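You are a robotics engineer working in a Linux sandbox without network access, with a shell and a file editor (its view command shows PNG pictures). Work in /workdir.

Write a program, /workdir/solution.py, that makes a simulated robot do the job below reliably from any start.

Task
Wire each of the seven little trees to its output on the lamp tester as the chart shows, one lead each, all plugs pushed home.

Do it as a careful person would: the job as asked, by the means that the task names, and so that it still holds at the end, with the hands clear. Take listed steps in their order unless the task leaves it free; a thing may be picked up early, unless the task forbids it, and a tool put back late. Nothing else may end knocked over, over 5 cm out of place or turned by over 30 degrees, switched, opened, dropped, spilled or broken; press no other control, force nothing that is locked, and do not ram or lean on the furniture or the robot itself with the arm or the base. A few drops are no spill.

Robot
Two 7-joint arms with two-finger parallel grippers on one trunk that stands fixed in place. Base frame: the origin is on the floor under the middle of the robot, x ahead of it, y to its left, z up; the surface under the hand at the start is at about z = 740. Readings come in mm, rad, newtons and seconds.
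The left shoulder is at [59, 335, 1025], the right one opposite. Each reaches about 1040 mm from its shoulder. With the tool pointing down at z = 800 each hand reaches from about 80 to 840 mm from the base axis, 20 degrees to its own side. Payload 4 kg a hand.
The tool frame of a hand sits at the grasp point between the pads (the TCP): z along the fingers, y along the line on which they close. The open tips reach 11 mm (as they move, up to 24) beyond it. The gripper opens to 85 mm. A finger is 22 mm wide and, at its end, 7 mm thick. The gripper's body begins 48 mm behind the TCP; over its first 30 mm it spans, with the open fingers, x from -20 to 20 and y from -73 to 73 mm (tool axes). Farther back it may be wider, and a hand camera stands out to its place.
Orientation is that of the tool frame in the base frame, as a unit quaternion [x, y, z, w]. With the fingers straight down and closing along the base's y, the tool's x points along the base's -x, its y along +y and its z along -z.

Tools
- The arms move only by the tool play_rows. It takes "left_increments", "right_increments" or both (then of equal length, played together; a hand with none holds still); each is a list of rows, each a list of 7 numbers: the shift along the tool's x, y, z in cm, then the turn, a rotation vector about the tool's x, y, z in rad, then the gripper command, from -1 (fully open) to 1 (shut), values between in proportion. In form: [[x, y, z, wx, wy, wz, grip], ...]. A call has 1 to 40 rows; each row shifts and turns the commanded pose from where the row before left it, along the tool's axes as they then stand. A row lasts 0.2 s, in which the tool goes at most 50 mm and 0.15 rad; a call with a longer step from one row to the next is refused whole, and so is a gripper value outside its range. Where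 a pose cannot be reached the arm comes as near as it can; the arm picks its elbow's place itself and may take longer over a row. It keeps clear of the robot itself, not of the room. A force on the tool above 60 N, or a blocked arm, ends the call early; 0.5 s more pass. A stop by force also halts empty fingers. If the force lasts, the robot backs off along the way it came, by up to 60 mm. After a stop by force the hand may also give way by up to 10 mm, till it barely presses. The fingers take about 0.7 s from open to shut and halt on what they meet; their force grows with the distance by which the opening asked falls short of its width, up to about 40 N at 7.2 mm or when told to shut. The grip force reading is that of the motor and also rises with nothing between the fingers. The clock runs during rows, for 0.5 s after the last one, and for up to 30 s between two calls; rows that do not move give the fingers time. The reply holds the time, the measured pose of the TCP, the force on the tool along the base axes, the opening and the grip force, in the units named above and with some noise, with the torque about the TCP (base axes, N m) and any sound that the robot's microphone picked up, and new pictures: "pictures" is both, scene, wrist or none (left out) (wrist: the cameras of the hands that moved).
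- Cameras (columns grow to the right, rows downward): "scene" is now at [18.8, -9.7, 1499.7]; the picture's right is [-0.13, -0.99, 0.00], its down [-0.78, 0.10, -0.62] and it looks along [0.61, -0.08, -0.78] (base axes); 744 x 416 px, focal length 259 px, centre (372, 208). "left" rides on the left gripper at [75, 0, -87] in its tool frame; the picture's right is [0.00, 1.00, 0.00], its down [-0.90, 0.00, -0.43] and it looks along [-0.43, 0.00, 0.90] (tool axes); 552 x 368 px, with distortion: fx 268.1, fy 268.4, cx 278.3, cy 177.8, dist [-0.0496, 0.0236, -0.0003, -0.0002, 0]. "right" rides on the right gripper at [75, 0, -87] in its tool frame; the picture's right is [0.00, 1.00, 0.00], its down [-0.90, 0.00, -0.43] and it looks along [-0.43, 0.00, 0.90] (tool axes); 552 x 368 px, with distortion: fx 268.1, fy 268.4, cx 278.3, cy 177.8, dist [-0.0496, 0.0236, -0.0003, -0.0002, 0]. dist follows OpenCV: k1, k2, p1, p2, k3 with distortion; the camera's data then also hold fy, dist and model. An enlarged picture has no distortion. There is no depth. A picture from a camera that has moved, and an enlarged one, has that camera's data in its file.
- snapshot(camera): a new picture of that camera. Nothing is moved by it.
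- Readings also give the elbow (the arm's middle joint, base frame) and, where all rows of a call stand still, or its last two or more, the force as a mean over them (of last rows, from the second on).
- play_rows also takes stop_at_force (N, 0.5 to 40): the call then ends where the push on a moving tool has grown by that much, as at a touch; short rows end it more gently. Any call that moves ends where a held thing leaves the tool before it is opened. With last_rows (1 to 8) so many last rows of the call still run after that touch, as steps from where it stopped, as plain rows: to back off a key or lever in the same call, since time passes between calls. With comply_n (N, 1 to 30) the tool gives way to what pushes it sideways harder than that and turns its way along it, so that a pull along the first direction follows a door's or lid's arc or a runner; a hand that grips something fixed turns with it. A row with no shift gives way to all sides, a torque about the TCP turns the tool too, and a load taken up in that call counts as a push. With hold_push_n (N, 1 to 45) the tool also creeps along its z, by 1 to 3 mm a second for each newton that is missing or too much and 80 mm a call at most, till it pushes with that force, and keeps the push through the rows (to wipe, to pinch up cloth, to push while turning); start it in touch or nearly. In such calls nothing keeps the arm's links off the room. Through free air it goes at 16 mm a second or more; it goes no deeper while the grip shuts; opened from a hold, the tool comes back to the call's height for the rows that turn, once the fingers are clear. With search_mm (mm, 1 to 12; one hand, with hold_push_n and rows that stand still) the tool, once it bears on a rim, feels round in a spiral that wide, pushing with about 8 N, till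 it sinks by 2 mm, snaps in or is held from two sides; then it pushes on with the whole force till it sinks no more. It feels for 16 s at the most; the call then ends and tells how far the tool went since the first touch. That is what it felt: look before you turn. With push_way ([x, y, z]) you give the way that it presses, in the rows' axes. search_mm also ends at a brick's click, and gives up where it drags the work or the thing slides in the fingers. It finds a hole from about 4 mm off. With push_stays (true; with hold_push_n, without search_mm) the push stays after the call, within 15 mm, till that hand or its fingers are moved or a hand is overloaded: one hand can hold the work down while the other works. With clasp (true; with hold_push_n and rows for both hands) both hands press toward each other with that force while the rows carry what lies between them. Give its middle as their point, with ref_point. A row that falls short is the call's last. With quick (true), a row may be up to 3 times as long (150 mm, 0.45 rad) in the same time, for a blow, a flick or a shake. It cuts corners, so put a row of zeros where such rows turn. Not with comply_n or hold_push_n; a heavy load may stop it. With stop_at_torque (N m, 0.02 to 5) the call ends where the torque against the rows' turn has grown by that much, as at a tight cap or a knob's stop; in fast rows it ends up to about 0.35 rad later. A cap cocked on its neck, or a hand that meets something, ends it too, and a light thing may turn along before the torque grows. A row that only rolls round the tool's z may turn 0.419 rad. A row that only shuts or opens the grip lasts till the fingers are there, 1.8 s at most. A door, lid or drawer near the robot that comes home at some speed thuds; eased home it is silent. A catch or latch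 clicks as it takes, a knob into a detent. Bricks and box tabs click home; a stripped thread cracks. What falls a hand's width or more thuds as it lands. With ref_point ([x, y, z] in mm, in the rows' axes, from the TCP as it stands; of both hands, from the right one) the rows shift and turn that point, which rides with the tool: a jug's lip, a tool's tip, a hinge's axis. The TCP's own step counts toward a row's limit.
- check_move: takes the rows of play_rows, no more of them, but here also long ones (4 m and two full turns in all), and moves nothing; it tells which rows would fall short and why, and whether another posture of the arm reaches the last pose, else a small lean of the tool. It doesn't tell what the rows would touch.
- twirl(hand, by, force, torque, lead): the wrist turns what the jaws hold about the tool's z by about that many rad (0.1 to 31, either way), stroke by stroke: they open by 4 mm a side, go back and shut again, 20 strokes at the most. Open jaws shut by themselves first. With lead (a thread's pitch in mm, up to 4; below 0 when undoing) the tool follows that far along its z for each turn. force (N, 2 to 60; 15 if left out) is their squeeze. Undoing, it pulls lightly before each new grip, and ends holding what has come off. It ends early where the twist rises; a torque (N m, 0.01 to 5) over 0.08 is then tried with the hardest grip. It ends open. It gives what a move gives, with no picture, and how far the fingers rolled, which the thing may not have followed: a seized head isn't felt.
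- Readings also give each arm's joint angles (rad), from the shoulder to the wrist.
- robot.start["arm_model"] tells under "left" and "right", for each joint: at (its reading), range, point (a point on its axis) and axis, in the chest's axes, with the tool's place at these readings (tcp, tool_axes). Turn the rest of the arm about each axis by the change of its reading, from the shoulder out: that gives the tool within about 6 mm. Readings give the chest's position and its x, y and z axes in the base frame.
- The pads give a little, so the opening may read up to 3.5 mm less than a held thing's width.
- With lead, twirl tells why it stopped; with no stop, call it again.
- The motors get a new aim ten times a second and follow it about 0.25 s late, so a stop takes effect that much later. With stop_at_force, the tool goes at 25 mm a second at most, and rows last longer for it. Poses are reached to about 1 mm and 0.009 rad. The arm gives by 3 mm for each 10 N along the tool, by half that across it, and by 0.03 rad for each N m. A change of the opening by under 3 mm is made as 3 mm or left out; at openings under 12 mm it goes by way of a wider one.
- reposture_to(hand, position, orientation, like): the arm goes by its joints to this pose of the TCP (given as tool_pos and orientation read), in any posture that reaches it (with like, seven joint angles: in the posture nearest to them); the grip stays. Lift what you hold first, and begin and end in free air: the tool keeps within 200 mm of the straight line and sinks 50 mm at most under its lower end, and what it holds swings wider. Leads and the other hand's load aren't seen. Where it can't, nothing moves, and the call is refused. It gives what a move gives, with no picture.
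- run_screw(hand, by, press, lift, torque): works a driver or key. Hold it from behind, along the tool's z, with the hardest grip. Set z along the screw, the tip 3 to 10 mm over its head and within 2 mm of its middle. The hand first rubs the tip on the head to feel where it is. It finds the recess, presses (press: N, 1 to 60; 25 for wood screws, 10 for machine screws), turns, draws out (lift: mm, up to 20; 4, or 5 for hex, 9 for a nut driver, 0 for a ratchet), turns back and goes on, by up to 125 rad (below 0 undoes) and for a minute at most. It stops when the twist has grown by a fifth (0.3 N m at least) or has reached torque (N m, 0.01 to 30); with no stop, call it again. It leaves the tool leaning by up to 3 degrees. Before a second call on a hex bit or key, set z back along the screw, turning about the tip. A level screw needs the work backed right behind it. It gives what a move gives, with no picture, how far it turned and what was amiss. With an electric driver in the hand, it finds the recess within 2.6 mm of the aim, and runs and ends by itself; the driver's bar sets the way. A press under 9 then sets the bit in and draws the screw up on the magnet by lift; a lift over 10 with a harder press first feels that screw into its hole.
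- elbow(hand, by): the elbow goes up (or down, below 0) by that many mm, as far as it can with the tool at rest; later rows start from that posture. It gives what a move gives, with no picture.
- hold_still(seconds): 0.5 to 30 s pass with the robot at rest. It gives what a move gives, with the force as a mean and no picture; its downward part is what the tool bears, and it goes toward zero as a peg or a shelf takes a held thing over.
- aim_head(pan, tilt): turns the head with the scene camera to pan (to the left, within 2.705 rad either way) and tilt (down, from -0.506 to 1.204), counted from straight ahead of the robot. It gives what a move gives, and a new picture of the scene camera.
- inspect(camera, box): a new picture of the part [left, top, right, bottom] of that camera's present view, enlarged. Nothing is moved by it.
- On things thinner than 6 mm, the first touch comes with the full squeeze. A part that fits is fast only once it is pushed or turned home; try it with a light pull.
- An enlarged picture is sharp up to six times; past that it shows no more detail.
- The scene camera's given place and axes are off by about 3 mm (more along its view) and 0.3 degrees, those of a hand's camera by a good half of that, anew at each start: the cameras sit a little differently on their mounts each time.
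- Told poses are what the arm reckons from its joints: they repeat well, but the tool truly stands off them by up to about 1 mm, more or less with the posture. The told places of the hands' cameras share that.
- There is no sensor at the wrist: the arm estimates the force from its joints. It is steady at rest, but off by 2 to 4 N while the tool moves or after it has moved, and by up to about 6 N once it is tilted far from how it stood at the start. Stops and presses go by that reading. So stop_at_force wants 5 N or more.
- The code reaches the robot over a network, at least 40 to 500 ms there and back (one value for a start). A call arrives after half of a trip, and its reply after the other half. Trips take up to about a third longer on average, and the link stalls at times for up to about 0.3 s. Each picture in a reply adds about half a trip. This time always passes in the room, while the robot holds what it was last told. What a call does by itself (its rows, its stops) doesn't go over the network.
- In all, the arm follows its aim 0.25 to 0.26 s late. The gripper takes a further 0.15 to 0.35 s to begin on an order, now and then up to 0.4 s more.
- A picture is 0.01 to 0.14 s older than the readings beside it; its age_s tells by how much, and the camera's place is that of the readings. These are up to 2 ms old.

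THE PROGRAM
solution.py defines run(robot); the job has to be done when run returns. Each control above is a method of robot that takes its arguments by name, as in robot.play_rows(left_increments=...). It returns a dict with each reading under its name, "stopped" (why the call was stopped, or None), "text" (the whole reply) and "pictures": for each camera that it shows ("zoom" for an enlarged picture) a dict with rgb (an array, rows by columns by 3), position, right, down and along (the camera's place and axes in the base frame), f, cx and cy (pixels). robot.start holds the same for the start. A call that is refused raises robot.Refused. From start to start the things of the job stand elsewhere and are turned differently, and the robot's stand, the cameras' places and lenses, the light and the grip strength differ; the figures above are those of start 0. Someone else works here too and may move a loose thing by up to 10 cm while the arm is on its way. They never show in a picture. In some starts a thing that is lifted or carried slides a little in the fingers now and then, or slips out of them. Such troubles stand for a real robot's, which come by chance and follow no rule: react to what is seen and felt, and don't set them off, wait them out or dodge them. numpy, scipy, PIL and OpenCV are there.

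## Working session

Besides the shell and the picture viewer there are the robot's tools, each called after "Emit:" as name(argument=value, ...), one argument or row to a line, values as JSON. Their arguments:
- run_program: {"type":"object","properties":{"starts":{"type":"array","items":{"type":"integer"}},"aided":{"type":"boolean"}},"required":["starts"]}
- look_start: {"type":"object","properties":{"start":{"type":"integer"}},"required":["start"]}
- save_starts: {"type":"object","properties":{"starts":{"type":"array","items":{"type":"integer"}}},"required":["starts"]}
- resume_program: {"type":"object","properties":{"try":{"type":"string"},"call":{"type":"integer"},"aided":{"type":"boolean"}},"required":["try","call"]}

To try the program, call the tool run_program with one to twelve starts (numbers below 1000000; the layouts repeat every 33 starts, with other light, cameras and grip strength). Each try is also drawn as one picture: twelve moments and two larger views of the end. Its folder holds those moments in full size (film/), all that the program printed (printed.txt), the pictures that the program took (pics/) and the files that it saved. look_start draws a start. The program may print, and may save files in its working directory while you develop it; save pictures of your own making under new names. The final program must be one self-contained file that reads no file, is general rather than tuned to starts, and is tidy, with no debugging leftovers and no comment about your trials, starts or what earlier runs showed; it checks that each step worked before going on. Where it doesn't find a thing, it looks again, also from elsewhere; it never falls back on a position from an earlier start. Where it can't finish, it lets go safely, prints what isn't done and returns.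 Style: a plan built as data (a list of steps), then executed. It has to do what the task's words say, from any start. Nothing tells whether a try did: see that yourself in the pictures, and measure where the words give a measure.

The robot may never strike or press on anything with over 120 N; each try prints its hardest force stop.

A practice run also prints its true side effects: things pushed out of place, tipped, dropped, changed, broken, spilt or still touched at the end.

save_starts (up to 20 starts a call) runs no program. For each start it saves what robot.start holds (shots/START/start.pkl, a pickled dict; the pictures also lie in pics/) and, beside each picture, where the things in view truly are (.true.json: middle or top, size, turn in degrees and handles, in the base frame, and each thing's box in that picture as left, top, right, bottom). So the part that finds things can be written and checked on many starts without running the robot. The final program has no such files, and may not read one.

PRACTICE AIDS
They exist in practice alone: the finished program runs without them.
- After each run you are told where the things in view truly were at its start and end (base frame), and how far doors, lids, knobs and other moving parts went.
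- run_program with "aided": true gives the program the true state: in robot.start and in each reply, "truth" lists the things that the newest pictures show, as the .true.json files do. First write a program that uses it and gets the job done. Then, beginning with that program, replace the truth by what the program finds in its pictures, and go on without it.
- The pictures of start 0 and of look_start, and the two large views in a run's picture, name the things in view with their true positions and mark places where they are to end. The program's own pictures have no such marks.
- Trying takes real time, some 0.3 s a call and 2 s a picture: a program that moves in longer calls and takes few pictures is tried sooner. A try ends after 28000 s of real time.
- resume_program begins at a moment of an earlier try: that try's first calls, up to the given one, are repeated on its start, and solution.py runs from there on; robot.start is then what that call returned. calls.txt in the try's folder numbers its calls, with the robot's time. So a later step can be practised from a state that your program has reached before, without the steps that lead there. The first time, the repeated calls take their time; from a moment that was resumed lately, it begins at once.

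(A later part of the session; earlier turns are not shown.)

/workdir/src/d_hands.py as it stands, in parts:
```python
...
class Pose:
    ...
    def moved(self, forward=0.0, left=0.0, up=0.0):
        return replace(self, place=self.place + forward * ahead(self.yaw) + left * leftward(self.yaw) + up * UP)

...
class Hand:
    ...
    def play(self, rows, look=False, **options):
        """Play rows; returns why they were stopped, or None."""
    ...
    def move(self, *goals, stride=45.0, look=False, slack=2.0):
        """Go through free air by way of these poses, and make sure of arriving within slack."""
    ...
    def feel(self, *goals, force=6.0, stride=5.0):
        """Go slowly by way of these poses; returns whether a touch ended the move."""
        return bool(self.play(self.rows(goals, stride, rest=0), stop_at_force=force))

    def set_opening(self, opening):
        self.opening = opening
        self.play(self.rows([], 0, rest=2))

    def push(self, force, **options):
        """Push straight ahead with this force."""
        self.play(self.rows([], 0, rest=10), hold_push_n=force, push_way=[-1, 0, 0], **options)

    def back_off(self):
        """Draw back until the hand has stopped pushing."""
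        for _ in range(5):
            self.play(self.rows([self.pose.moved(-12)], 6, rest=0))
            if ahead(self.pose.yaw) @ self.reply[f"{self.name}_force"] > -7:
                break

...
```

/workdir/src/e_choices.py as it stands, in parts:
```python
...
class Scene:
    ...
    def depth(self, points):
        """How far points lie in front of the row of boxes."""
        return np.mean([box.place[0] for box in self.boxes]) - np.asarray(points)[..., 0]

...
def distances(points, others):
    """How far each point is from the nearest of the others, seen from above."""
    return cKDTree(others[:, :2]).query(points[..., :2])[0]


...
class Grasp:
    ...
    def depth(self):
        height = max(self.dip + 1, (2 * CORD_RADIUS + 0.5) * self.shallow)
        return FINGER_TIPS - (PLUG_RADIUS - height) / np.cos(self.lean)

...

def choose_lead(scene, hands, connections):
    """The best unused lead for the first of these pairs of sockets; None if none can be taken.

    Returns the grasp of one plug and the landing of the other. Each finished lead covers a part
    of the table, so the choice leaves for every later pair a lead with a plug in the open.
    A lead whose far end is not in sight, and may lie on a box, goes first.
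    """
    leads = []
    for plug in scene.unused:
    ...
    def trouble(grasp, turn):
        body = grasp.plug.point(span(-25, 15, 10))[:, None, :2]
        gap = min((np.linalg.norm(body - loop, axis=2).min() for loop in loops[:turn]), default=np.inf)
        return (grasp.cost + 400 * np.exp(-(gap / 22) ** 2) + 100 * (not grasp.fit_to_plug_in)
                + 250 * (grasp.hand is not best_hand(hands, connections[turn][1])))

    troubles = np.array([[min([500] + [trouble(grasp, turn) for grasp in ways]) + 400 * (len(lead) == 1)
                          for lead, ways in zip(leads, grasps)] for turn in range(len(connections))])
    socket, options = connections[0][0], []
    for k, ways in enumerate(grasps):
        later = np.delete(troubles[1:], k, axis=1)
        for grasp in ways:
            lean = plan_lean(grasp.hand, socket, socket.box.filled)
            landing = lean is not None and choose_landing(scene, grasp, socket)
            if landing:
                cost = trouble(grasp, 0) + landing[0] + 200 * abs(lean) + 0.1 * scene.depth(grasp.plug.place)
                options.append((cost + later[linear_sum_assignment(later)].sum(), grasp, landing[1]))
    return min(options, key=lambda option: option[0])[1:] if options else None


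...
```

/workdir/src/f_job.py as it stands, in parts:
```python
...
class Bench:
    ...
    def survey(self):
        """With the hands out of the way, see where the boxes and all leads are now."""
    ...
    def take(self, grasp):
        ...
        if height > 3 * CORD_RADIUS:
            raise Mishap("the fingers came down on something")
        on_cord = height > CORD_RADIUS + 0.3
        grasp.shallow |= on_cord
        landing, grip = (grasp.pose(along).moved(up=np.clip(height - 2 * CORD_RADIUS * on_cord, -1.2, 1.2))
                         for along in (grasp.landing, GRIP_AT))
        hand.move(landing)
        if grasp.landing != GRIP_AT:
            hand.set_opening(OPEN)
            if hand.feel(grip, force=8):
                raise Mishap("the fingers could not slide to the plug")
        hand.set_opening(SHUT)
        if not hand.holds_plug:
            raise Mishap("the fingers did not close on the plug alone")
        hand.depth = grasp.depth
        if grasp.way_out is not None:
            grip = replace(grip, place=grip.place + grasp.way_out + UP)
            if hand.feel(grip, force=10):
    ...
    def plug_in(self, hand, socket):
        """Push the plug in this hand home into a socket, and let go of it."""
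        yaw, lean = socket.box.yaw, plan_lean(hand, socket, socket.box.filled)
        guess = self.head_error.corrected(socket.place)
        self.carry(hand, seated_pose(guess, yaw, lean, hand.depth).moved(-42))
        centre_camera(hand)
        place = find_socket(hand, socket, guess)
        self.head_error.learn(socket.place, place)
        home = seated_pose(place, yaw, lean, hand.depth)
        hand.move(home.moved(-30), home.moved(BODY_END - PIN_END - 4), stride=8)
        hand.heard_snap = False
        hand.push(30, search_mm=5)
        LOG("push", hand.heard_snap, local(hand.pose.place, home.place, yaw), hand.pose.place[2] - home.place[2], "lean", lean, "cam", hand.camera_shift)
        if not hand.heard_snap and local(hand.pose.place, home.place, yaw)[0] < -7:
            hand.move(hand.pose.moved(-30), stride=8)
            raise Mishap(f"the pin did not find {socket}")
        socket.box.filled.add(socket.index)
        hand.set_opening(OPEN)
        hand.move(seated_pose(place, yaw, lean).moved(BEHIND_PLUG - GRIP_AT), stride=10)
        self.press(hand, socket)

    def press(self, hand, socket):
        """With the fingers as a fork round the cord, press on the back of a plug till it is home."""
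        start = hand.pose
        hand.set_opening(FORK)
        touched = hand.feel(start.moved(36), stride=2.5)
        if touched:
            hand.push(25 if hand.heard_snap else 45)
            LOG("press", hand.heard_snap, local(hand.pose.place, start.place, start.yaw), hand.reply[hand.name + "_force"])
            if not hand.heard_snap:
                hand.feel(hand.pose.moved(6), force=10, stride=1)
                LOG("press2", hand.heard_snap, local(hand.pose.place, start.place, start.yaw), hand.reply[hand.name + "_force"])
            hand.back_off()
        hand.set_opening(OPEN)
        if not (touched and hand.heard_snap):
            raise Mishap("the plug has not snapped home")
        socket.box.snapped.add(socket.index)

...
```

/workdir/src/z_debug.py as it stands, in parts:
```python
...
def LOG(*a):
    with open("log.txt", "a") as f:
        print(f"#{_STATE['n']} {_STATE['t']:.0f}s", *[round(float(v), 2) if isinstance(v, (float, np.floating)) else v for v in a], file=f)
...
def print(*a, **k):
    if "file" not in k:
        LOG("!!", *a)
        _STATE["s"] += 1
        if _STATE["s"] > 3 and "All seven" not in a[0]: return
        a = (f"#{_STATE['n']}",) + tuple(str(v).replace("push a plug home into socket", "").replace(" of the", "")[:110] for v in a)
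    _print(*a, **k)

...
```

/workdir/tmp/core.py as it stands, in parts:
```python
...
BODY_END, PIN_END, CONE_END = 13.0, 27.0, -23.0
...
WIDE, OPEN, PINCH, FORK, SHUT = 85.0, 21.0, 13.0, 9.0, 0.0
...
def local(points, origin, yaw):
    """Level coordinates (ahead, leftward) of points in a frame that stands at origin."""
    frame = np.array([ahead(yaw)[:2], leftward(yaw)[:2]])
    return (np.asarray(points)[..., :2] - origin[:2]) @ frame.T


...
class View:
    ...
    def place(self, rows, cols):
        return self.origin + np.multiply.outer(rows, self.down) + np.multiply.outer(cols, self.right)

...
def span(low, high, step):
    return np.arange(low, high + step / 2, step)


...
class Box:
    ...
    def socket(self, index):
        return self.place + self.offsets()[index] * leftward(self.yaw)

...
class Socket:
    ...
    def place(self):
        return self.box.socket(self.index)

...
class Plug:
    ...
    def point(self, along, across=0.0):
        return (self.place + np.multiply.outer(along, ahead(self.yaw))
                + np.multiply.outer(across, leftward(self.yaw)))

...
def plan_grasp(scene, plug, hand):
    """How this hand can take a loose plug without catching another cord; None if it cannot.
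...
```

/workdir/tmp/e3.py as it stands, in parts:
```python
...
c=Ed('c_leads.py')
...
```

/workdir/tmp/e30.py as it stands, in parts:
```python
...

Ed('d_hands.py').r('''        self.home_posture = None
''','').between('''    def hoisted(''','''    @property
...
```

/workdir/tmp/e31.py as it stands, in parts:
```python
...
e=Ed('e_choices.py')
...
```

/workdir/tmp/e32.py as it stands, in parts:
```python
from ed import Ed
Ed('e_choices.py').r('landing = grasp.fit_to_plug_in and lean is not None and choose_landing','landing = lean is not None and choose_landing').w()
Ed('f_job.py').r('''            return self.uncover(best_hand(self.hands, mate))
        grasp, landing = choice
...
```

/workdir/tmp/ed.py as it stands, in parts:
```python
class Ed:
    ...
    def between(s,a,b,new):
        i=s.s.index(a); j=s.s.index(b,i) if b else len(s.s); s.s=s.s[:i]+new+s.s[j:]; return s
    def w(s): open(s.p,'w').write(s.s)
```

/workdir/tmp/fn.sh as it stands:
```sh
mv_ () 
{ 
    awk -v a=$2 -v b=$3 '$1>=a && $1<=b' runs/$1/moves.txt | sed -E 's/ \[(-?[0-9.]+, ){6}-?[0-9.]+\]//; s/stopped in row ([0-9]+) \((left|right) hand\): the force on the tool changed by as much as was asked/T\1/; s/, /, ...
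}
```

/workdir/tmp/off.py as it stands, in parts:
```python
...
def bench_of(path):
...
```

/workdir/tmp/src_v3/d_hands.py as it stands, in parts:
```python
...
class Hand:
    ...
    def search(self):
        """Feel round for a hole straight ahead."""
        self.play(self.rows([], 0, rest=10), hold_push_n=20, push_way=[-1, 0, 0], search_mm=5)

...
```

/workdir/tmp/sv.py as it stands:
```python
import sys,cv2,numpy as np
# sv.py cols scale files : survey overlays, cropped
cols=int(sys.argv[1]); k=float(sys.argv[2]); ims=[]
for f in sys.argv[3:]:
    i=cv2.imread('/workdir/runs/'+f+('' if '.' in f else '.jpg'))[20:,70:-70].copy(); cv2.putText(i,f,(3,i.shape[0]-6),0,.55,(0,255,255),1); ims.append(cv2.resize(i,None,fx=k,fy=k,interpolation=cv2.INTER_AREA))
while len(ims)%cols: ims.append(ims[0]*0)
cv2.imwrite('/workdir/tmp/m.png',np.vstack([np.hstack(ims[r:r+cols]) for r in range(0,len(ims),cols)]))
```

```bash
cd /workdir/tmp; python sum.py 034 | cut -c1-900; cd ..; . tmp/fn.sh; mv_ 034_start132 340 390 170
```

```text
034_start132 1141s St-10 Sl-11 Ss22 Ss-9 | #37 o6 L(-4,56,-0.2) sure14 | #83 o4 L(5,-40,-0.4) | #129 o2 P(7,3) L(1,-20,-0.3) | #174 o1 L(0,-12,-0.3) | #220 o3 hov(5,-2) L(-9,16,0.4) sure24 c50 hov(2,-5) P(-1,0) | #265 o5 L(-2,-78,0.2) | #310 o7 L(4,-89,0.3) hov(-1,-5) PF(-3,0) prF#350 press2#351 !!#353 the plug has not snapped home prF#362 press2#363 !!#365 the plug has not snapped home prF#374 press2#375 !!#377 the plug has not snapped home prF#386 press2#387 !!#389 the plug has not snapped home prF#398 press2#399 !!#401 the plug has not snapped home prF#410 press2#411 !!#413 the plug has not snapped home prF#422 press2#423 !!#425 the plug has not snapped home prF#434 press2#435 !!#437 the plug has not snapped home prF#446 press2#447 !!#449 the plug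 has not snapped home prF#458 press2#459 !!#461 the plug has not snapped home prF#470 press2#471 !!#477 All seven trees are wired. 

034_start133 873s St-9 Sl-7 Ss-10 | #30 o6(c25) hov(1,6) L(-5,-10,-0.3) sure13 | #77 o4 L(61,60,-0.5) c25 | #124 o2 L(74,61,-0.4) | #169 o1 L(11,-50,-0.5) sure23 | #214 o3 L(0,20,0.5) | #259 o5 L(-1,20,0.5) | #304 o7 L(13,20,0.5) !!#350 All seven trees are wired. 

034_start136 941s St-0 Sl6 Sl-3 Ss25 Ss-0 | #44 o6 hov(7,-1) L(26,73,-0.3) | #90 o4 L(3,-16,-0.4) | #136 o2 L(6,56,-0.3) | #181 o1 L(13,65,-0.3) | #227 o3 L(-8,-1,0.4) | #273 o5 L(-1,6,0.4) | #318 o7 L(-46,-53,0.0) !!#364 All seven trees are wired. 

034_start137 931s St-13 Sl-13 Ss10 Ss-13 | #37 o6 L(1,-35,-0.4) sure15 c25 | #85 o4 L(3,0,-0.3) | #130 o2 L(-8,-9,-0.3) | #175 o1 L(-2,-17,-0.4) | #220 o3 L(29,-68,0.3) | #265 o5 L(-8,16,0.5) !!#311 no unused lead is to be seen !!#314 no unused lead is to be seen !!#317 no unused lead is to be seen !!#320 no unused lead is to be seen St-12 !!#330 no unused lead is to be seen !!#333 no unused lead is to be seen !!#336 no unused lead is to be seen !!#339 no unused lead is to be seen !!#342 no unused lead is to be seen St-12 !!#352 no unused lead is to be seen !!#355 no unused lead is to be seen !!#358 no unused lead is to be seen !!#361 no unused lead is to be seen !!#364 no unused lead is to be seen St-12 Ss-13 !!#381 no unused lead is to be seen !!#384 no unused lead is to be seen !!#387 no unused lead is to be seen !!#390 no unused lead is to be seen !!#393 no unused lead is to be seen 

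034_start138 1052s St14 St-4 Sl9 Sl-3 Ss7 Ss-5 | #50 o6(c120) hov(6,-2) touch4 L(-29,1,-0.2) sure17 NOGRASP shift#77 touch2 NOGRASP shift#93 touch4 sure19 c25 | #130 o4 L(-7,-35,-0.4) | #176 o2 L(15,-19,-0.5) | #221 o1 L(-5,-14,-0.2) | #268 o3 L(34,-73,0.3) P(5,-5) | #314 o5 P(7,2) L(4,11,0.4) | #359 o7 P(7,2) L(4,-7,0.4) !!#405 All seven trees are wired. 

034_start139 964s St-3 Sl-2 Ss14 Ss-4 | #36 o6 hov(5,4) L(-2,35,-0.2) sure19 NOGRASP shift#60 touch3 NOGRASP shift#74 hov(-5,2) c90 touch3 | #111 o4(c80) L(-12,18,-0.4) | #158 o2(c20) L(-10,-44,-0.3) | #203 o1 L(-12,-47,-0.3) | #248 o3 L(-12,38,0.4) sure17 hov(-2,5) | #293 o5 L(5,-3,0.3) | #338 o7 L(-6,13,0.6) !!#383 All seven trees are wired. 

034_start141 926s St-19 Sl-18 Ss-1 Ss-20 | #36 o6 hov(-10,5) L(-24,-7,-0.2) sure22 shift#82 | #96 o4 L(4,6,-0.4) sure14 | #141 o2 L(3,-1,-0.3) | #186 o1 L(78,70,-0.5) | #231 o3 L(11,27,0.4) c50 hov(1,-6) | #276 o5 L(27,-68,0.3) | #321 o7 L(17,34,0.8) !!#366 All seven trees are wired. 

034_start142 996s St-10 Sl-2 Sl-10 Ss7 Ss-11 | #44 o6 hov(-2,5) L(27,30,-0.5) NOGRASP shift#68 | #105 o4 L(15,59,-0.2) sure21 c30 | #152 o2 L(-15,-49,-0.4) sure13 | #197 o1 L(-8,3,-0.4) | #242 o3 hov(0,5) L(23,-74,0.3) | #287 o5 L(-2,8,0.5) | #332 o7 L(-6,3,0.4) !!#378 All seven trees are wired. 

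034_start143 942s St-12 Sl-12 Ss-4 Ss-11 | #36 o6(c25) L(20,5,-0.5) c25 | #85 o4 L(34,80,-0.3) | #130 o2(c90) L(11,0,-0.5) | #177 o1 P(7,-3) L(4,-13,-0.3) | #222 o3 L(-17,40,0.6) sure13 | #268 o5 L(-1,-71,0.2) | #313 o7(c10) L(7,17,0.5) hov(-0,6) !!#359 All seven trees are wired. 

034_start144 903s St-11 Sl0 Sl-12 Ss-2 Ss-11 | #43 o6 hov(-1,-6) L(7,22,-0.3) sure17 | #90 o4 L(-31,64,-0.2) sure13 | #136 o2 L(10,-18,-0.4) | #181 o1 L(0,65,-0.2) | #227 o3 L(7,14,0.5) | #274 o5 L(5,1,0.5) | #319 o7 PF(-5,-4) L(-11,-61,0.2) !!#367 All seven trees are wired. 

034_start150 898s St-9 Sl-5 Ss-6 | #29 o6 L(-3,-63,-0.5) c30 | #76 o4(c120) P(10,-0) L(-22,8,-0.2) NOGRASP shift#102 | #137 o2 PF(-1,0) L(0,11,-0.4) | #185 o1 L(16,1,-0.4) | #230 o3 L(-2,11,0.5) | #276 o5 L(-10,49,0.5) sure23 c50 | #321 o7 L(-4,36,0.6) !!#366 All seven trees are wired. 

034_start151 899s St-9 Sl-4 Sl-11 Ss-5 Ss-10 | #44 o6 L(-34,58,-0.1) c30 | #93 o4 L(-3,-11,-0.3) | #139 o2 L(17,0,-0.4) | #184 o1 L(-2,2,-0.3) | #229 o3 hov(-5,2) L(-1,-13,0.5) | #275 o5 hov(-1,5) L(-16,36,0.4) sure14 | #320 o7 L(-30,-130,0.2) hov(-2,-4) !!#365 All seven trees are wired. 

340 859.2 r 2 [553.0,-588.2,765.2] [1.3,-1.0,0.6] 13.6 
341 861.0 r 6 [553.2,-587.4,818.4] [-1.1,-0.5,-0.1] 13.6 
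342 864.8 r 16 [631.9,-341.3,818.8] [0.1,0.2,-0.6] 13.9 
343 866.4 r 5 [631.9,-341.7,788.1] [-0.1,0.4,0.4] 13.6 
344 868.2 r 6 [656.8,-340.1,788.3] [-0.4,-1.0,0.6] 13.6 
345 885.8 r 10 [671.9,-340.7,787.2] [-2.9,-0.2,-0.4] 13.6  the right tool went since the first touch: [5.6,-0.1,-1.2]
346 887.1 r 2 [674.3,-340.7,788.9] [-0.7,0.2,0.9] 21.7 
347 888.9 r 6 [642.8,-340.3,788.0] [-0.7,-0.8,0.6] 21.7 
348 890.3 r 2 [642.8,-340.3,788.0] [-0.8,-0.8,0.6] 8.7 
349 892.5 r 15 [655.7,-339.8,788.1] [-1.7,-1.1,0.5] 8.7 T8
350 895.6 r 10 [657.9,-340.7,788.7] [-3.6,-0.7,3.0] 9.3 stopped in row 10 (right hand): the arm was blocked (hand on something outside)
351 897.6 r 7 [657.8,-340.7,788.3] [-2.9,-0.6,1.9] 8.7 T7
352 898.6 r 2 [646.7,-341.8,787.9] [-0.1,-0.8,0.3] 8.7 
353 899.9 r 2 [646.7,-340.6,787.1] [0.1,-1.4,0.3] 20.8 
354 901.9 r 7 [613.5,-339.9,950.6] [-0.1,0.5,0.3] 20.8 
355 905.3 r 14 [394.3,-479.6,988.4] [0.0,0.2,0.1] 20.8 
358 910.5 r 19 [642.2,-340.3,814.2] [0.1,-0.3,1.1] 20.8 
359 912.3 r 6 [641.1,-340.1,787.5] [-0.8,0.1,1.0] 20.8 
360 913.7 r 2 [641.2,-340.1,787.7] [-0.8,0.1,1.0] 9.9 
361 916.0 r 15 [655.8,-340.3,787.7] [-1.8,0.0,0.8] 9.9 T9
362 918.6 r 10 [658.3,-341.4,787.5] [-33.7,5.8,8.2] 7.8 
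363 921.1 r 7 [658.6,-341.0,788.7] [-4.4,0.7,3.5] 7.8 stopped in row 7 (right hand): the arm was blocked
364 922.0 r 2 [649.6,-341.8,788.2] [4.6,0.6,0.7] 6.5 
365 923.4 r 2 [647.6,-342.0,787.1] [0.5,0.3,0.6] 20.8 
366 925.4 r 7 [614.9,-340.4,950.4] [-1.1,0.3,1.6] 20.8 
367 928.8 r 14 [394.7,-479.8,989.9] [0.6,0.0,-0.6] 20.8 
370 934.1 r 19 [637.6,-340.8,811.9] [-2.0,0.1,0.3] 20.8 
371 935.7 r 5 [637.3,-341.6,787.8] [-0.1,-0.4,1.1] 20.8 
372 937.0 r 2 [637.1,-341.6,787.6] [-0.4,-0.5,0.9] 9.9 
373 939.4 r 15 [652.1,-341.5,787.3] [-0.4,-0.3,-0.2] 9.9 T9
374 941.9 r 10 [658.6,-341.7,787.7] [-34.6,5.6,9.1] 7.8 
375 944.4 r 7 [658.7,-341.5,788.9] [-4.6,0.8,4.0] 7.8 stopped in row 7 (right hand): the arm was blocked
376 945.6 r 3 [649.6,-342.3,788.5] [3.9,0.6,0.7] 6.5 
377 947.0 r 2 [647.8,-342.3,787.6] [-0.1,-0.3,0.0] 20.8 
378 948.9 r 7 [614.8,-340.6,949.7] [-1.6,-0.1,-0.1] 20.8 
379 952.4 r 14 [395.1,-480.3,991.0] [1.1,-0.3,0.3] 20.8 
382 957.8 r 19 [637.3,-340.6,811.9] [-0.9,0.0,0.5] 20.8 
383 959.3 r 5 [637.3,-341.3,787.5] [-0.4,-1.0,0.7] 20.8 
384 960.7 r 2 [637.3,-341.1,788.6] [-0.1,-1.1,0.4] 9.9 
385 963.0 r 15 [652.6,-341.4,786.9] [0.1,0.8,1.5] 9.9 T9
386 966.1 r 10 [658.9,-341.7,787.6] [-33.8,5.8,8.9] 9.9 
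387 968.5 r 7 [658.5,-341.7,788.1] [-6.6,-2.1,3.6] 7.8 stopped in row 7 (right hand): the arm was blocked
388 969.7 r 3 [650.1,-341.8,788.1] [3.4,-1.4,0.1] 6.8 
389 971.1 r 2 [647.8,-342.1,787.0] [-1.0,-1.5,0.2] 21.1 
390 973.0 r 7 [614.9,-340.6,949.9] [0.0,-1.1,0.3] 21.1 
```

```bash
cd /workdir; . tmp/fn.sh; mv_ 034_start132 466 478 200; awk '$1==345 || $1==362 || $1==470 {print}' runs/034_start132/moves.txt | cut -c1-200; grep -E '^#(3[34][0-9]|47[0-9]) ' runs/034_start132/log.txt | cut -c1-200; echo; grep -h " push " runs/034_start132/log.txt | grep -v '!!'| cut -c1-100;  grep -h " press " runs/034_start132/log.txt | head -14 | cut -c1-100; cd tmp; python sv.py 2 0.62 034_start132/sv357 034_start132/sv477 034_start137/sv220 034_start137/sv244 034_start137/sv265 034_start137/sv289 2>&1 | tail -1; ls ../runs/034_start137 | grep jpg | tr '\n' ' '
```

```text
466 1122.8 r 19 [642.0,-341.4,812.4] [-0.3,-0.7,0.5] 21.7 
467 1124.4 r 5 [641.6,-340.9,788.5] [0.0,-0.8,1.4] 21.7 
468 1125.7 r 2 [641.8,-341.6,788.4] [-0.2,-0.8,1.3] 8.7 
469 1128.4 r 15 [658.8,-341.2,788.3] [0.0,-0.1,0.0] 8.7 T10
470 1131.4 r 10 [661.4,-341.5,789.2] [-4.6,-1.1,2.9] 9.3 stopped in row 10 (right hand): the arm was blocked (hand on something outside)
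471 1133.4 r 7 [661.3,-341.5,789.0] [-2.6,-0.9,2.2] 9.3 T7 heard: snap
472 1134.4 r 2 [650.5,-342.3,787.8] [0.1,-0.7,1.0] 8.7 
473 1135.8 r 2 [650.6,-341.3,788.0] [0.2,-0.2,0.8] 20.8 
474 1137.7 r 7 [616.7,-340.4,950.2] [-1.0,-0.8,0.7] 20.8 
475 1141.1 r 14 [394.8,-480.6,989.6] [-0.6,0.0,0.9] 20.8 
345 885.8 r 10 [671.9, -340.7, 787.2] [-2.9, -0.2, -0.4] 13.6 [-0.4, 1.1, -0.8, 1.1, 0.7, 1.2, 2.7]  the right tool went since the first touch: [5.6, -0.1, -1.2]
362 918.6 r 10 [658.3, -341.4, 787.5] [-33.7, 5.8, 8.2] 7.8 [-0.3, 1.1, -0.8, 1.0, 0.7, 1.3, 2.8] 
470 1131.4 r 10 [661.4, -341.5, 789.2] [-4.6, -1.1, 2.9] 9.3 [-0.3, 1.1, -0.7, 1.0, 0.7, 1.3, 2.8] stopped in row 10 (right hand): the arm was blocked (hand on something outside)
#335 850s survey 14 ([698.0, -79.0], -0.2) ([698.7, 213.4], -0.2) ([696.8, -345.9], -0.0) rings 0.24
#335 850s second socket 2 of the short trough [ 551.95 -599.25  747.  ] -1.53 48.64 ('right', -10.0, 0, 0)
#336 853s hover [-0.53 -4.54] -0.04 False
#338 856s touch 0.3 False
#343 866s rings [0.61] [1.5 0.5 0. ]
#345 886s push False [-3.16  0.01] -0.8 lean 0.0 cam -1.38
#470 1131s press False [19.8  -0.68] [-4.6, -1.1, 2.9]
#471 1133s press2 True [19.7  -0.68] [-2.6, -0.9, 2.2]
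#477 1141s survey 14 ([698.0, -79.0], -0.2) ([698.7, 213.4], -0.2) ([696.8, -345.9], -0.0) rings 0.25
#477 1141s !! All seven trees are wired.

#50 122s push True [ 5.35 -1.24] 0.04 lean -0.6 cam -0.25
#72 167s push True [ 4.59 -0.77] -0.5 lean -0.0 cam -0.12
#97 239s push True [ 7.16 -0.75] 0.19 lean -0.35 cam -0.25
#118 283s push True [4.63 0.32] -0.2 lean -0.0 cam -0.38
#142 368s push True [7.04 3.21] 0.19 lean -0.1 cam -0.25
#163 409s push True [3.09 0.17] 0.0 lean -0.0 cam -0.25
#188 489s push True [ 7.48 -0.43] 0.0 lean -0.0 cam -0.25
#209 531s push True [ 3.93 -0.21] -0.3 lean -0.0 cam -0.38
#233 603s push True [4.05 0.39] 0.6 lean 0.0 cam -1.12
#254 644s push True [-0.73  0.13] 0.9 lean 0.0 cam -1.38
#278 714s push True [5.21 0.26] -0.1 lean 0.0 cam -1.12
#299 754s push True [1.96 0.48] 0.5 lean 0.0 cam -1.0
#324 832s push True [ 4.06 -0.07] 0.5 lean 0.0 cam -1.12
#345 886s push False [-3.16  0.01] -0.8 lean 0.0 cam -1.38
#55 133s press True [22.21 -1.17] [-25.0, 10.1, 10.6]
#77 177s press True [22.2  -0.17] [-24.8, 5.0, 6.2]
#102 250s press True [21.8  -0.57] [-25.5, 9.2, 8.7]
#123 293s press True [22.1  -0.17] [-25.2, 4.0, 7.1]
#147 378s press True [11.21 -1.41] [-24.7, 8.4, 6.8]
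#168 419s press True [21.3   0.13] [-25.7, 0.7, 8.2]
#193 499s press True [21.7  -0.31] [-24.8, 8.0, 8.8]
#214 542s press True [21.8  -0.61] [-25.5, 2.4, 9.8]
#238 612s press True [17.6   0.38] [-25.6, -7.4, 5.9]
#259 654s press True [17.9   0.27] [-25.0, -3.1, 7.5]
#283 723s press True [18.5   0.04] [-25.3, -4.9, 7.6]
#304 764s press True [18.3   0.44] [-23.5, 0.4, 6.1]
#329 842s press True [18.2   0.31] [-24.9, -4.5, 6.9]
#350 896s press False [15.1  -0.37] [-3.6, -0.7, 3.0]
sv008.jpg sv016.jpg sv023.jpg sv030.jpg sv037.jpg sv061.jpg sv085.jpg sv109.jpg sv130.jpg sv154.jpg sv175.jpg sv199.jpg sv220.jpg sv244.jpg sv265.jpg sv289.jpg sv310.jpg sv313.jpg sv316.jpg sv319.jpg sv322.jpg sv329.jpg sv332.jpg sv335.jpg sv338.jpg sv341.jpg sv344.jpg sv351.jpg sv354.jpg sv357.jpg sv360.jpg sv363.jpg sv366.jpg sv373.jpg sv380.jpg sv383.jpg sv386.jpg sv389.jpg sv392.jpg sv395.jpg sv403.jpg sv406.jpg sv409.jpg sv412.jpg sv415.jpg sv418.jpg sv425.jpg sv432.jpg 
```

View /workdir/tmp/m.png

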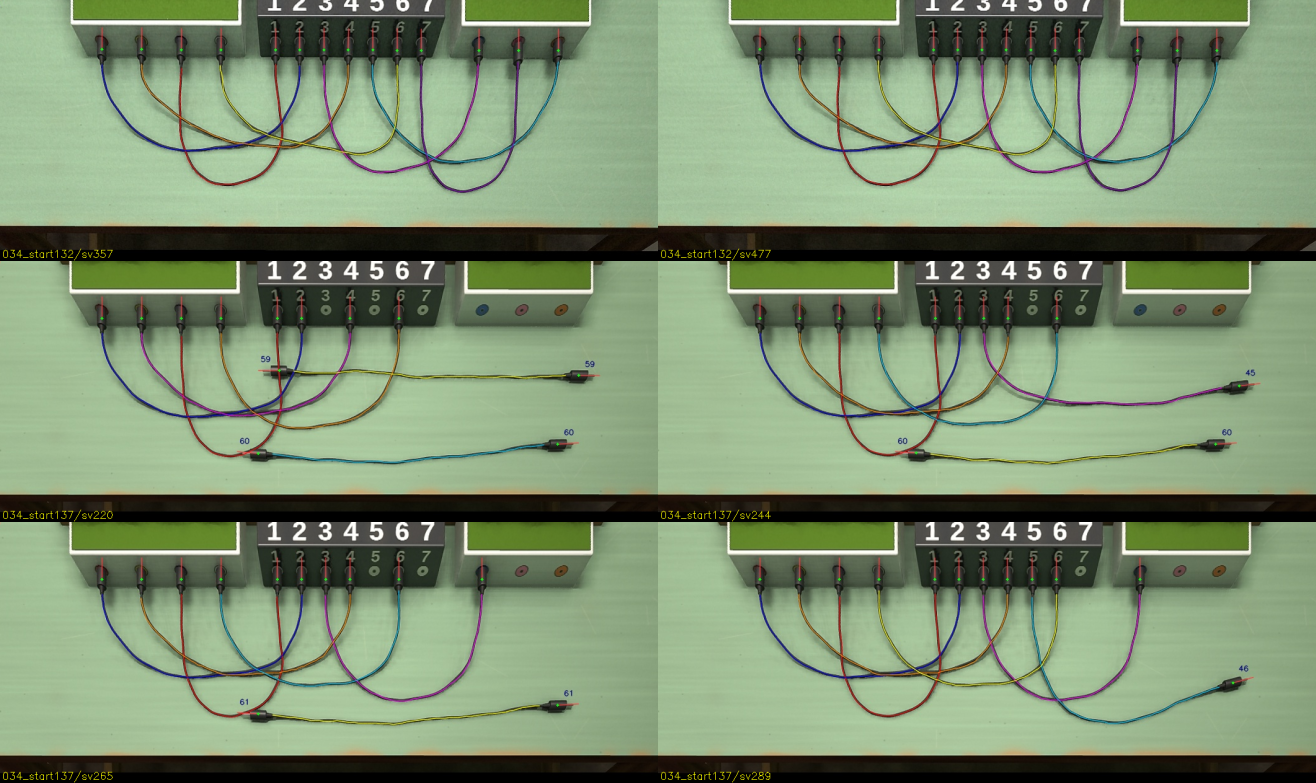

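```bash
cd /workdir/tmp; python sv.py 2 0.62 034_start137/sv{037,061,085,109,130,154}; grep -E "first|second" ../runs/034_start137/log.txt | head -6 | cut -c1-170; cd ..; . tmp/fn.sh; mv_ 034_start137 38 50 120
```

```text
#37 72s first socket 6 of the tester left [559.75 203.55 747.  ] 1.59 -10.0 0 0.0 to [571.15 240.   765.  ] 1.73
#61 145s second socket 4 of the long trough [572.95 204.55 747.  ] 1.36 15.39 ('left', -36, 0, 25)
#85 191s first socket 4 of the tester left [589.75 380.45 747.  ] 1.59 -10.0 0 0.0 to [571.15 315.   765.  ] 1.73
#109 261s second socket 2 of the long trough [574.75 314.3  747.  ] 1.42 27.36 ('left', -10.0, 0, 0)
#130 303s first socket 2 of the tester left [649.25 408.75 747.  ] 1.57 -10.0 0 0.0 to [551.15 390.   765.  ] 1.79
#154 375s second socket 1 of the long trough [542.45 380.05 747.  ] 1.46 46.57 ('left', -10.0, 0, 0)
38 76.8 l 13 [559.9,178.0,849.7] [-0.7,1.0,0.3] 21.1 
39 78.5 l 5 [556.1,192.9,781.4] [-0.1,0.2,0.4] 21.1 
40 80.3 l 6 [555.9,192.2,764.5] [-0.9,0.6,0.9] 21.1 T6
41 81.5 l 3 [556.1,192.3,765.6] [0.3,0.3,-1.1] 21.1 
42 83.3 l 2 [556.1,192.3,765.7] [0.4,0.4,-1.1] 13.6 
43 85.2 l 6 [556.8,192.4,818.3] [0.0,1.2,-1.1] 13.6 
44 104.0 l 33 [601.1,191.4,1269.5] [0.0,1.1,-2.4] 13.6 
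45 108.3 l 18 [586.8,314.1,1270.7] [-0.4,-0.6,0.3] 13.6 
46 114.1 l 26 [620.0,86.6,1149.6] [0.2,1.3,-1.0] 13.6 
47 118.3 l 18 [632.1,-92.1,817.5] [0.2,-2.2,-1.2] 13.6 
48 119.9 l 5 [632.1,-93.7,785.8] [0.1,0.3,-0.4] 13.6 
49 121.8 l 6 [658.2,-95.3,786.3] [-0.2,-0.8,-1.7] 13.6 
50 126.3 l 10 [678.2,-96.0,786.7] [0.7,-1.7,-1.3] 13.6 stopped in row 10 (left hand): it sank and bears again,or is held
```

View /workdir/tmp/m.png

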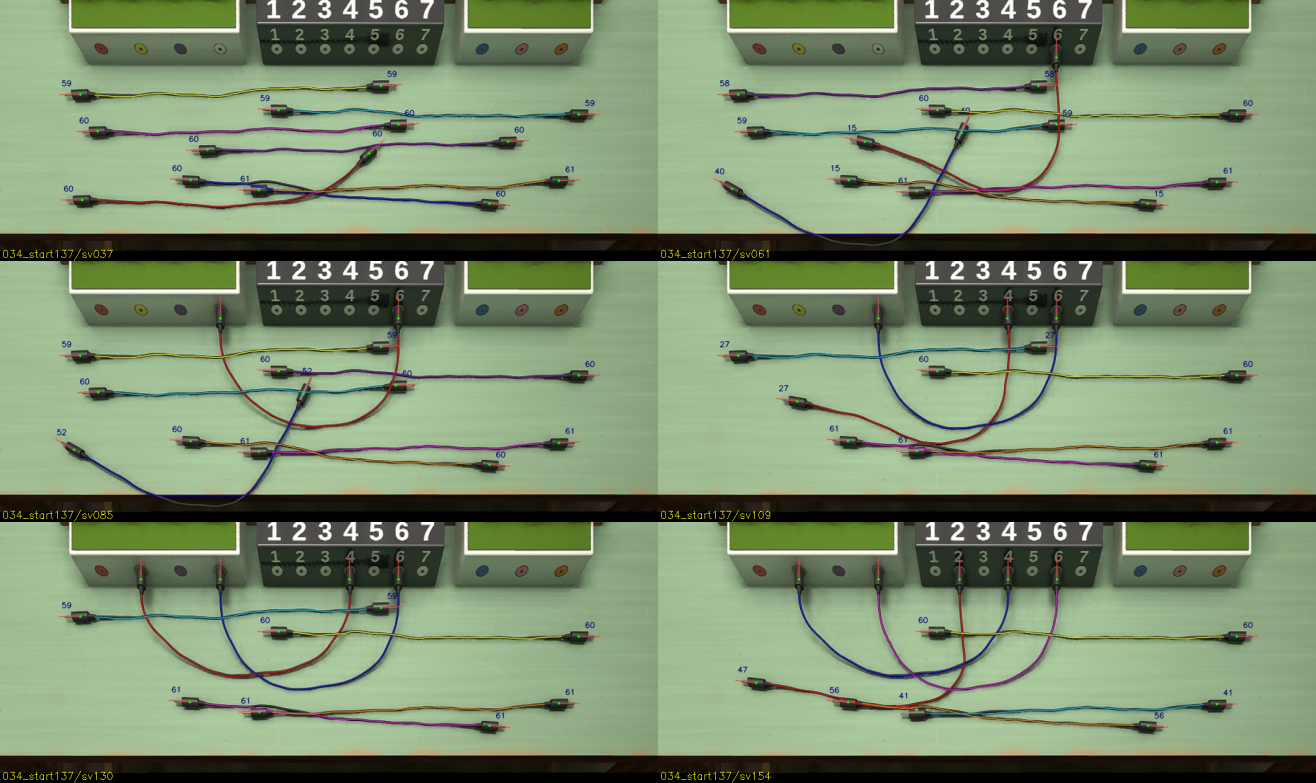

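```bash
cd /workdir/tmp; cat > push.py <<'X'
import sys,re,glob,numpy as np
nums=lambda s:[float(v) for v in re.findall(r'-?\d+\.?\d*(?:e-?\d+)?',s)]
R=[]
for d in sorted(sum((glob.glob('/workdir/runs/'+a+'*') for a in sys.argv[1:]),[])):
    M={int(l.split()[0]):l for l in open(d+'/moves.txt')}
    for l in open(d+'/log.txt'):
        m=re.match(r'#(\d+) (\d+)s push (\S+) (.*)',l)
        if not m: continue
        n=int(m[1]); v=nums(m[4]); L=M[n]; dur=float(L.split()[1])-float(M[n-1].split()[1])
        went=nums(L.split('first touch:')[1])[:3] if 'first touch' in L else [np.nan]*3
        why=re.search(r'hand\): (.*?)( the (left|right) tool went| heard|$)',L); why=why[1][:25] if why else '-'
        R.append((d.split('start')[1],n,L.split()[2],m[3]=='True',v[0],v[1],v[2],dur,v[0]-went[0],went[1],went[2],why))
from collections import Counter
print(len(R),Counter((r[11],r[3]) for r in R))
ft=np.array([r[8] for r in R]); dur=np.array([r[7] for r in R]); ok=np.array([r[3] for r in R])
for a,b in zip([-99,-17,-15,-13,-11,-9,-7,-5,-3],[-17,-15,-13,-11,-9,-7,-5,-3,99]):
    s=(ft>=a)&(ft<b)
    if s.any(): print('touch',a,b,s.sum(),'snap',ok[s].sum(),'dur<6',(dur[s]<6).sum(),'6-12',((dur[s]>=6)&(dur[s]<12)).sum(),'>12',(dur[s]>=12).sum())
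print('nan',np.isnan(ft).sum())
for r in R:
    if not r[3] or r[7]>12 or r[8]<-12: print('%7s %3d %s %5s end %5.1f %5.1f %5.1f dur %4.1f touch %5.1f went %5.1f %5.1f %s'%r)
X
python push.py 030 033 034
```

```text
490 Counter({('it sank and bears again, ', True): 476, ('-', False): 9, ('it sank and bears again, ', False): 5})
touch -15 -13 13 snap 13 dur<6 13 6-12 0 >12 0
touch -13 -11 34 snap 33 dur<6 31 6-12 2 >12 1
touch -11 -9 76 snap 71 dur<6 65 6-12 8 >12 3
touch -9 -7 123 snap 120 dur<6 116 6-12 5 >12 2
touch -7 -5 136 snap 133 dur<6 123 6-12 8 >12 5
touch -5 -3 67 snap 65 dur<6 54 6-12 5 >12 8
touch -3 99 41 snap 41 dur<6 27 6-12 11 >12 3
nan 0
    173  66 l  True end   6.9  -0.8   0.4 dur 19.3 touch  -1.6 went  -1.3   0.5 it sank and bears again, 
  33014 328 r False end  -2.2  -2.7  -0.6 dur 17.9 touch  -7.0 went  -3.1  -0.1 -
  33014 375 r  True end   3.4   0.1  -0.8 dur  4.3 touch -13.3 went   0.2  -1.2 it sank and bears again, 
    332 260 r  True end  -1.3  -0.3   0.6 dur  3.6 touch -12.5 went  -0.2  -0.2 it sank and bears again, 
    413 247 r  True end  -0.7   0.3  -1.3 dur  4.4 touch -13.5 went  -0.2  -0.5 it sank and bears again, 
    413 317 r False end  -5.1  -1.6  -0.6 dur 17.9 touch -10.1 went  -2.1   0.7 -
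    675  49 l  True end   0.1  -0.6   1.2 dur  4.5 touch -12.4 went  -0.2   0.3 it sank and bears again, 
    675 139 l  True end  -0.4  -0.3   0.8 dur  3.6 touch -14.6 went  -0.5   0.8 it sank and bears again, 
    675 160 l  True end  -0.9  -0.2   0.5 dur  3.4 touch -15.0 went   0.2   0.7 it sank and bears again, 
    675 205 l  True end  -0.8  -0.2   0.3 dur  4.3 touch -14.9 went   0.0   0.7 it sank and bears again, 
    675 229 r  True end  -1.7   0.4   0.9 dur  4.5 touch -14.9 went   0.3   0.3 it sank and bears again, 
    675 275 r False end  -7.4   2.7   0.5 dur 17.6 touch -12.1 went   2.3   0.2 -
    675 298 r False end  -3.0  -3.1   2.3 dur  9.2 touch -10.8 went  -3.3   1.5 it sank and bears again, 
    675 321 r  True end  -2.2   0.2   0.9 dur  4.3 touch -12.6 went   0.3   0.5 it sank and bears again, 
    675 345 r  True end  -1.5   1.7   0.1 dur 15.0 touch  -9.3 went   1.3  -0.6 it sank and bears again, 
    675 366 r  True end  -2.2   0.0   1.1 dur  4.7 touch -12.9 went  -0.2   0.6 it sank and bears again, 
  99016 122 l  True end   0.2  -0.4   0.5 dur  4.4 touch -12.6 went   0.0   0.3 it sank and bears again, 
   9912 515 r  True end   3.7   0.1   1.1 dur  4.9 touch -13.3 went   0.7   0.5 it sank and bears again, 
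   9912 536 r  True end   1.3   0.5   1.1 dur  4.1 touch -14.0 went   0.7   1.1 it sank and bears again, 
     68  66 l  True end  12.3   0.9  -0.9 dur 17.7 touch  -0.3 went   0.9  -0.1 it sank and bears again, 
     68 129 l  True end  13.1   4.0  -2.8 dur 13.0 touch   0.7 went   3.9  -1.1 it sank and bears again, 
     70 214 l  True end   4.4   2.8  -0.3 dur 17.4 touch  -3.2 went   3.0   0.0 it sank and bears again, 
     72  88 l False end   1.1  10.5   0.6 dur 17.9 touch  -3.1 went  10.3   0.4 -
     72 232 l False end   1.6   0.3   0.9 dur  4.5 touch  -6.5 went  -0.1   0.7 it sank and bears again, 
     72 322 r  True end  -2.9  -0.1  -0.5 dur  5.0 touch -14.7 went  -0.3  -0.1 it sank and bears again, 
     72 368 r False end  -2.2   0.0   0.6 dur  3.5 touch  -8.6 went   0.3   1.0 it sank and bears again, 
     74 360 r False end  -3.4  -1.2  -1.4 dur 18.4 touch  -7.6 went  -1.2  -0.8 -
     78 101 l False end  -1.4  -0.4   1.5 dur  6.2 touch  -9.4 went  -0.5   1.2 it sank and bears again, 
     78 230 l  True end   3.2   2.8   0.9 dur 12.6 touch  -4.0 went   2.3   0.8 it sank and bears again, 
     78 341 r  True end  -2.4   0.1   0.6 dur  3.7 touch -13.9 went   0.3   0.0 it sank and bears again, 
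     79 105 l  True end   3.7  -0.2   1.1 dur  6.2 touch -12.6 went   0.3   1.8 it sank and bears again, 
     80  95 l False end   1.3  -0.6   0.4 dur 18.6 touch  -3.3 went  -0.6   0.4 -
     80 209 l  True end   3.7   4.9   0.6 dur 17.2 touch  -3.7 went   4.8   0.5 it sank and bears again, 
     81  73 l False end   1.9  -0.2  -1.1 dur  5.9 touch -10.0 went  -0.7  -1.9 it sank and bears again, 
     85 259 r  True end   1.4  -6.7   0.4 dur 16.9 touch  -6.8 went  -7.0  -0.3 it sank and bears again, 
     85 311 r  True end   0.0  -0.3   0.6 dur  3.9 touch -12.1 went  -0.3  -0.1 it sank and bears again, 
     85 335 r  True end   3.9   1.3   0.0 dur 15.0 touch  -6.6 went   1.3  -0.3 it sank and bears again, 
     85 356 r  True end   1.6  -0.1   0.7 dur  3.8 touch -12.7 went   0.0   0.3 it sank and bears again, 
    132 142 l  True end   7.0   3.2   0.2 dur 18.2 touch  -4.3 went   3.3   1.2 it sank and bears again, 
    132 254 r  True end  -0.7   0.1   0.9 dur  4.4 touch -13.4 went   0.2   0.1 it sank and bears again, 
    132 345 r False end  -3.2   0.0  -0.8 dur 17.6 touch  -8.8 went  -0.1  -1.2 -
    133  45 l  True end   1.6   0.2   0.6 dur  4.6 touch -13.5 went   0.1   0.4 it sank and bears again, 
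    133 182 l  True end   3.9  -0.2  -0.2 dur  4.1 touch -12.2 went  -0.2   1.4 it sank and bears again, 
    138 303 r  True end   4.7  -4.7  -0.5 dur 18.0 touch  -4.0 went  -5.1  -0.2 it sank and bears again, 
    141 244 r  True end   5.5   0.1   0.0 dur  4.4 touch -13.3 went  -0.1   0.4 it sank and bears again, 
    143 190 l  True end   7.0  -3.0   0.3 dur 13.3 touch  -3.6 went  -2.7   0.1 it sank and bears again, 
    144 333 r False end  -5.0  -4.4  -0.5 dur 17.7 touch  -9.9 went  -4.7  -1.1 -
    150 150 l False end  -0.5   0.3   0.1 dur 17.9 touch  -6.2 went   0.4   0.5 -
    151 309 r  True end   0.5  -0.5  -0.2 dur  3.9 touch -12.2 went  -0.5  -0.4 it sank and bears again, 
```

```bash
cd /workdir/tmp; python - <<'X'
from ed import Ed
Ed('d_hands.py').between('    def push(self, force','    def back_off','''    def push(self, force, wiggle=0.0, **options):
        """Push straight ahead with this force, going round a circle of radius wiggle meanwhile."""
        pose = self.pose
        circle = [pose.moved(left=wiggle * np.sin(turn), up=wiggle * np.cos(turn))
                  for turn in span(0, 4 * np.pi, np.pi / 3)] + [pose]
        rows = self.rows([], 0, rest=6) + self.rows(circle if wiggle else [], 5, rest=4)
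        self.play(rows, hold_push_n=force, push_way=[-1, 0, 0], **options)

''').w()
Ed('f_job.py').between('''        hand.push(30, search_mm=5)
''','''            hand.move(hand.pose.moved(-30), stride=8)''','''        hand.feel(home.moved(-5), force=8, stride=1.5)
        LOG("enter", local(hand.pose.place, home.place, yaw))
        if local(hand.pose.place, home.place, yaw)[0] < BODY_END - PIN_END + 2:
            hand.push(30, search_mm=5)
        else:
            hand.push(30)
            hand.push(3)
        LOG("push", hand.heard_snap, local(hand.pose.place, home.place, yaw), hand.pose.place[2] - home.place[2], "lean", lean, "cam", hand.camera_shift)
        if not hand.heard_snap and local(hand.pose.place, home.place, yaw)[0] < -7:
''').between('    def press(self, hand, socket):','''        hand.set_opening(OPEN)
        if not (touched''','''    def press(self, hand, socket):
        """With the fingers as a fork round the cord, press on the back of a plug; a stiff one is wiggled home first."""
        hand.set_opening(FORK)
        for force in (32, 45, 32):
            snapped, touched = hand.heard_snap, hand.feel(hand.pose.moved(36), stride=2.5)
            if touched:
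                hand.push(25 if snapped else force, wiggle=0.0 if snapped else 1.5)
                LOG("press", hand.heard_snap, local(hand.pose.place, socket.place, socket.box.yaw), hand.reply[hand.name + "_force"])
                hand.back_off()
            if snapped or not touched:
                break
''').w()
Ed('e_choices.py').r('''def choose_lead(scene, hands, connections):''','''def edge_risks(scene, leads):
    """For each lead, how much hoisting it now adds to the risk that a lead falls off the table.

    It may push those that it touches, so of two such leads the one nearer to the edge should go first.
    """
    outlines = [np.concatenate([np.r_[plug.cord, plug.point(span(CONE_END, PIN_END, 5))] for plug in lead])
                for lead in leads]
    reaches = np.array([scene.depth(outline).max() for outline in outlines])
    return [3 * sum(max(0.0, other_reach - max(reach, 170)) for other, other_reach in zip(outlines, reaches)
                    if distances(other, outline).min() < 14) - 8 * max(0.0, reach - 255)
            for outline, reach in zip(outlines, reaches)]


def choose_lead(scene, hands, connections):''').r('''    for k, ways in enumerate(grasps):
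''','''    for k, (ways, risk) in enumerate(zip(grasps, edge_risks(scene, leads))):
''').r('''cost = trouble(grasp, 0) + landing[0] + 200''','''cost = trouble(grasp, 0) + risk + landing[0] + 200''').w()
X
cat > t23.py <<'X'
from off import *
import re
core.LOG=lambda *a:None
er=core.edge_risks
def one(job):
    d,n=job
    b=bench_of(d+'/sv%03d.pkl'%n); s=b.survey()
    con=[p for p in b.connections if not any(e.filled for e in p)]
    R={}
    def rec(sc,leads):
        R['r']=er(sc,leads); R['l']=leads; return R['r']
    core.edge_risks=rec; a=choose_lead(s,b.hands,con)
    core.edge_risks=lambda sc,l:[0]*len(l); o=choose_lead(s,b.hands,con)
    if not a or not o: return None
    rk=lambda c:[r for r,l in zip(R['r'],R['l']) if c[0].plug in l][0]
    return d.split('start')[1],n,a[0].plug is not o[0].plug,round(rk(o)),round(rk(a)),round(o[0].cost),round(a[0].cost),a[0].plug.place[:2].round().tolist()
if __name__=='__main__':
    from multiprocessing import Pool
    jobs=[(d,int(l.split()[0][1:])) for d in sorted(glob.glob('/workdir/runs/03[34]*')) for l in open(d+'/log.txt') if ' first ' in l]
    out=[r for r in Pool(4).map(one,jobs) if r]
    print(len(out),sum(r[2] for r in out))
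    for r in out:
        if r[2] or r[4]>30: print(r)
X
nproc; time python t23.py
```

```text
2
168 16
('68', 43, True, 119, 6, 30, 0, [516.0, 332.0])
('68', 51, True, 120, 6, 30, 0, [515.0, 332.0])
('68', 161, False, 58, 58, 0, 0, [516.0, 334.0])
('68', 206, True, 72, 0, 0, 0, [472.0, 397.0])
('68', 251, False, 56, 56, 0, 0, [516.0, -281.0])
('68', 296, True, 88, 0, 0, 0, [377.0, -76.0])
('69', 43, True, 202, 15, 0, 0, [460.0, 300.0])
('69', 268, True, 59, 0, 0, 0, [439.0, -320.0])
('70', 179, True, 103, -5, 0, 0, [321.0, 239.0])
('78', 88, False, 138, 138, 0, 0, [396.0, 266.0])
('79', 45, True, 128, 0, 25, 0, [544.0, 355.0])
('79', 137, False, 62, 62, 0, 0, [446.0, 427.0])
('81', 130, True, 27, 0, 30, 0, [436.0, 391.0])
('133', 30, False, 88, 88, 25, 25, [522.0, 161.0])
('136', 181, True, 107, 0, 0, 0, [318.0, 244.0])
('137', 37, True, 181, 0, 0, 0, [590.0, 381.0])
('137', 85, True, 316, 0, 0, 0, [649.0, 409.0])
('139', 36, False, 179, 179, 0, 0, [461.0, 207.0])
('139', 111, True, 356, 0, 80, 0, [552.0, 404.0])
('139', 248, True, 100, 0, 0, 17, [427.0, -347.0])
('139', 293, False, 51, 51, 0, 0, [451.0, -300.0])
('142', 197, True, 108, 0, 0, 0, [447.0, 341.0])
('144', 90, False, 157, 157, 0, 0, [396.0, 269.0])
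('150', 29, False, 71, 71, 0, 0, [521.0, 221.0])
('150', 276, True, 82, 0, 0, 0, [451.0, -323.0])
real	1m25.796s
user	2m46.427s
sys	0m2.354s
```

```bash
cd /workdir/tmp; cat > t24.py <<'X'
from off import *
core.LOG=lambda *a:None
b=bench_of('034_start137/sv085.pkl'); s=b.survey()
con=[p for p in b.connections if not any(e.filled for e in p)]
leads=[]
for plug in s.unused:
    if not any(plug in l for l in leads): leads.append([plug,plug.partner])
for l,r in zip(leads,edge_risks(s,leads)):
    print(round(r),[(p.place[:2].round().tolist(),round(float(p.yaw),1),[(g:=plan_grasp(s,p,h)) and (round(g.cost),g.fit_to_plug_in) for h in b.hands]) for p in l], s.depth(l[0].cord).max())
X
python t24.py
```

```text
-163 [([498.0, 419.0], 1.0, [(0, True), None]), ([587.0, 49.0], -0.4, [None, None])] 275.40934952395276
269 [([494.0, 121.0], 1.6, [(80, True), None]), ([508.0, -363.0], -1.5, [None, (0, True)])] 205.80999242704212
136 [([473.0, -251.0], -1.6, [None, (0, True)]), ([511.0, 231.0], 1.5, [(0, True), None])] 224.01310794096622
316 [([590.0, 380.0], 1.6, [(0, True), None]), ([601.0, -100.0], -1.5, [None, (75, False)])] 112.96598488799839
0 [([649.0, 409.0], 1.6, [(0, True), None]), ([664.0, -76.0], -1.5, [None, (70, True)])] 50.87732942256946
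316 [([625.0, 89.0], 1.5, [(0, True), None]), ([617.0, -395.0], -1.6, [None, (0, True)])] 83.91678509414282
```

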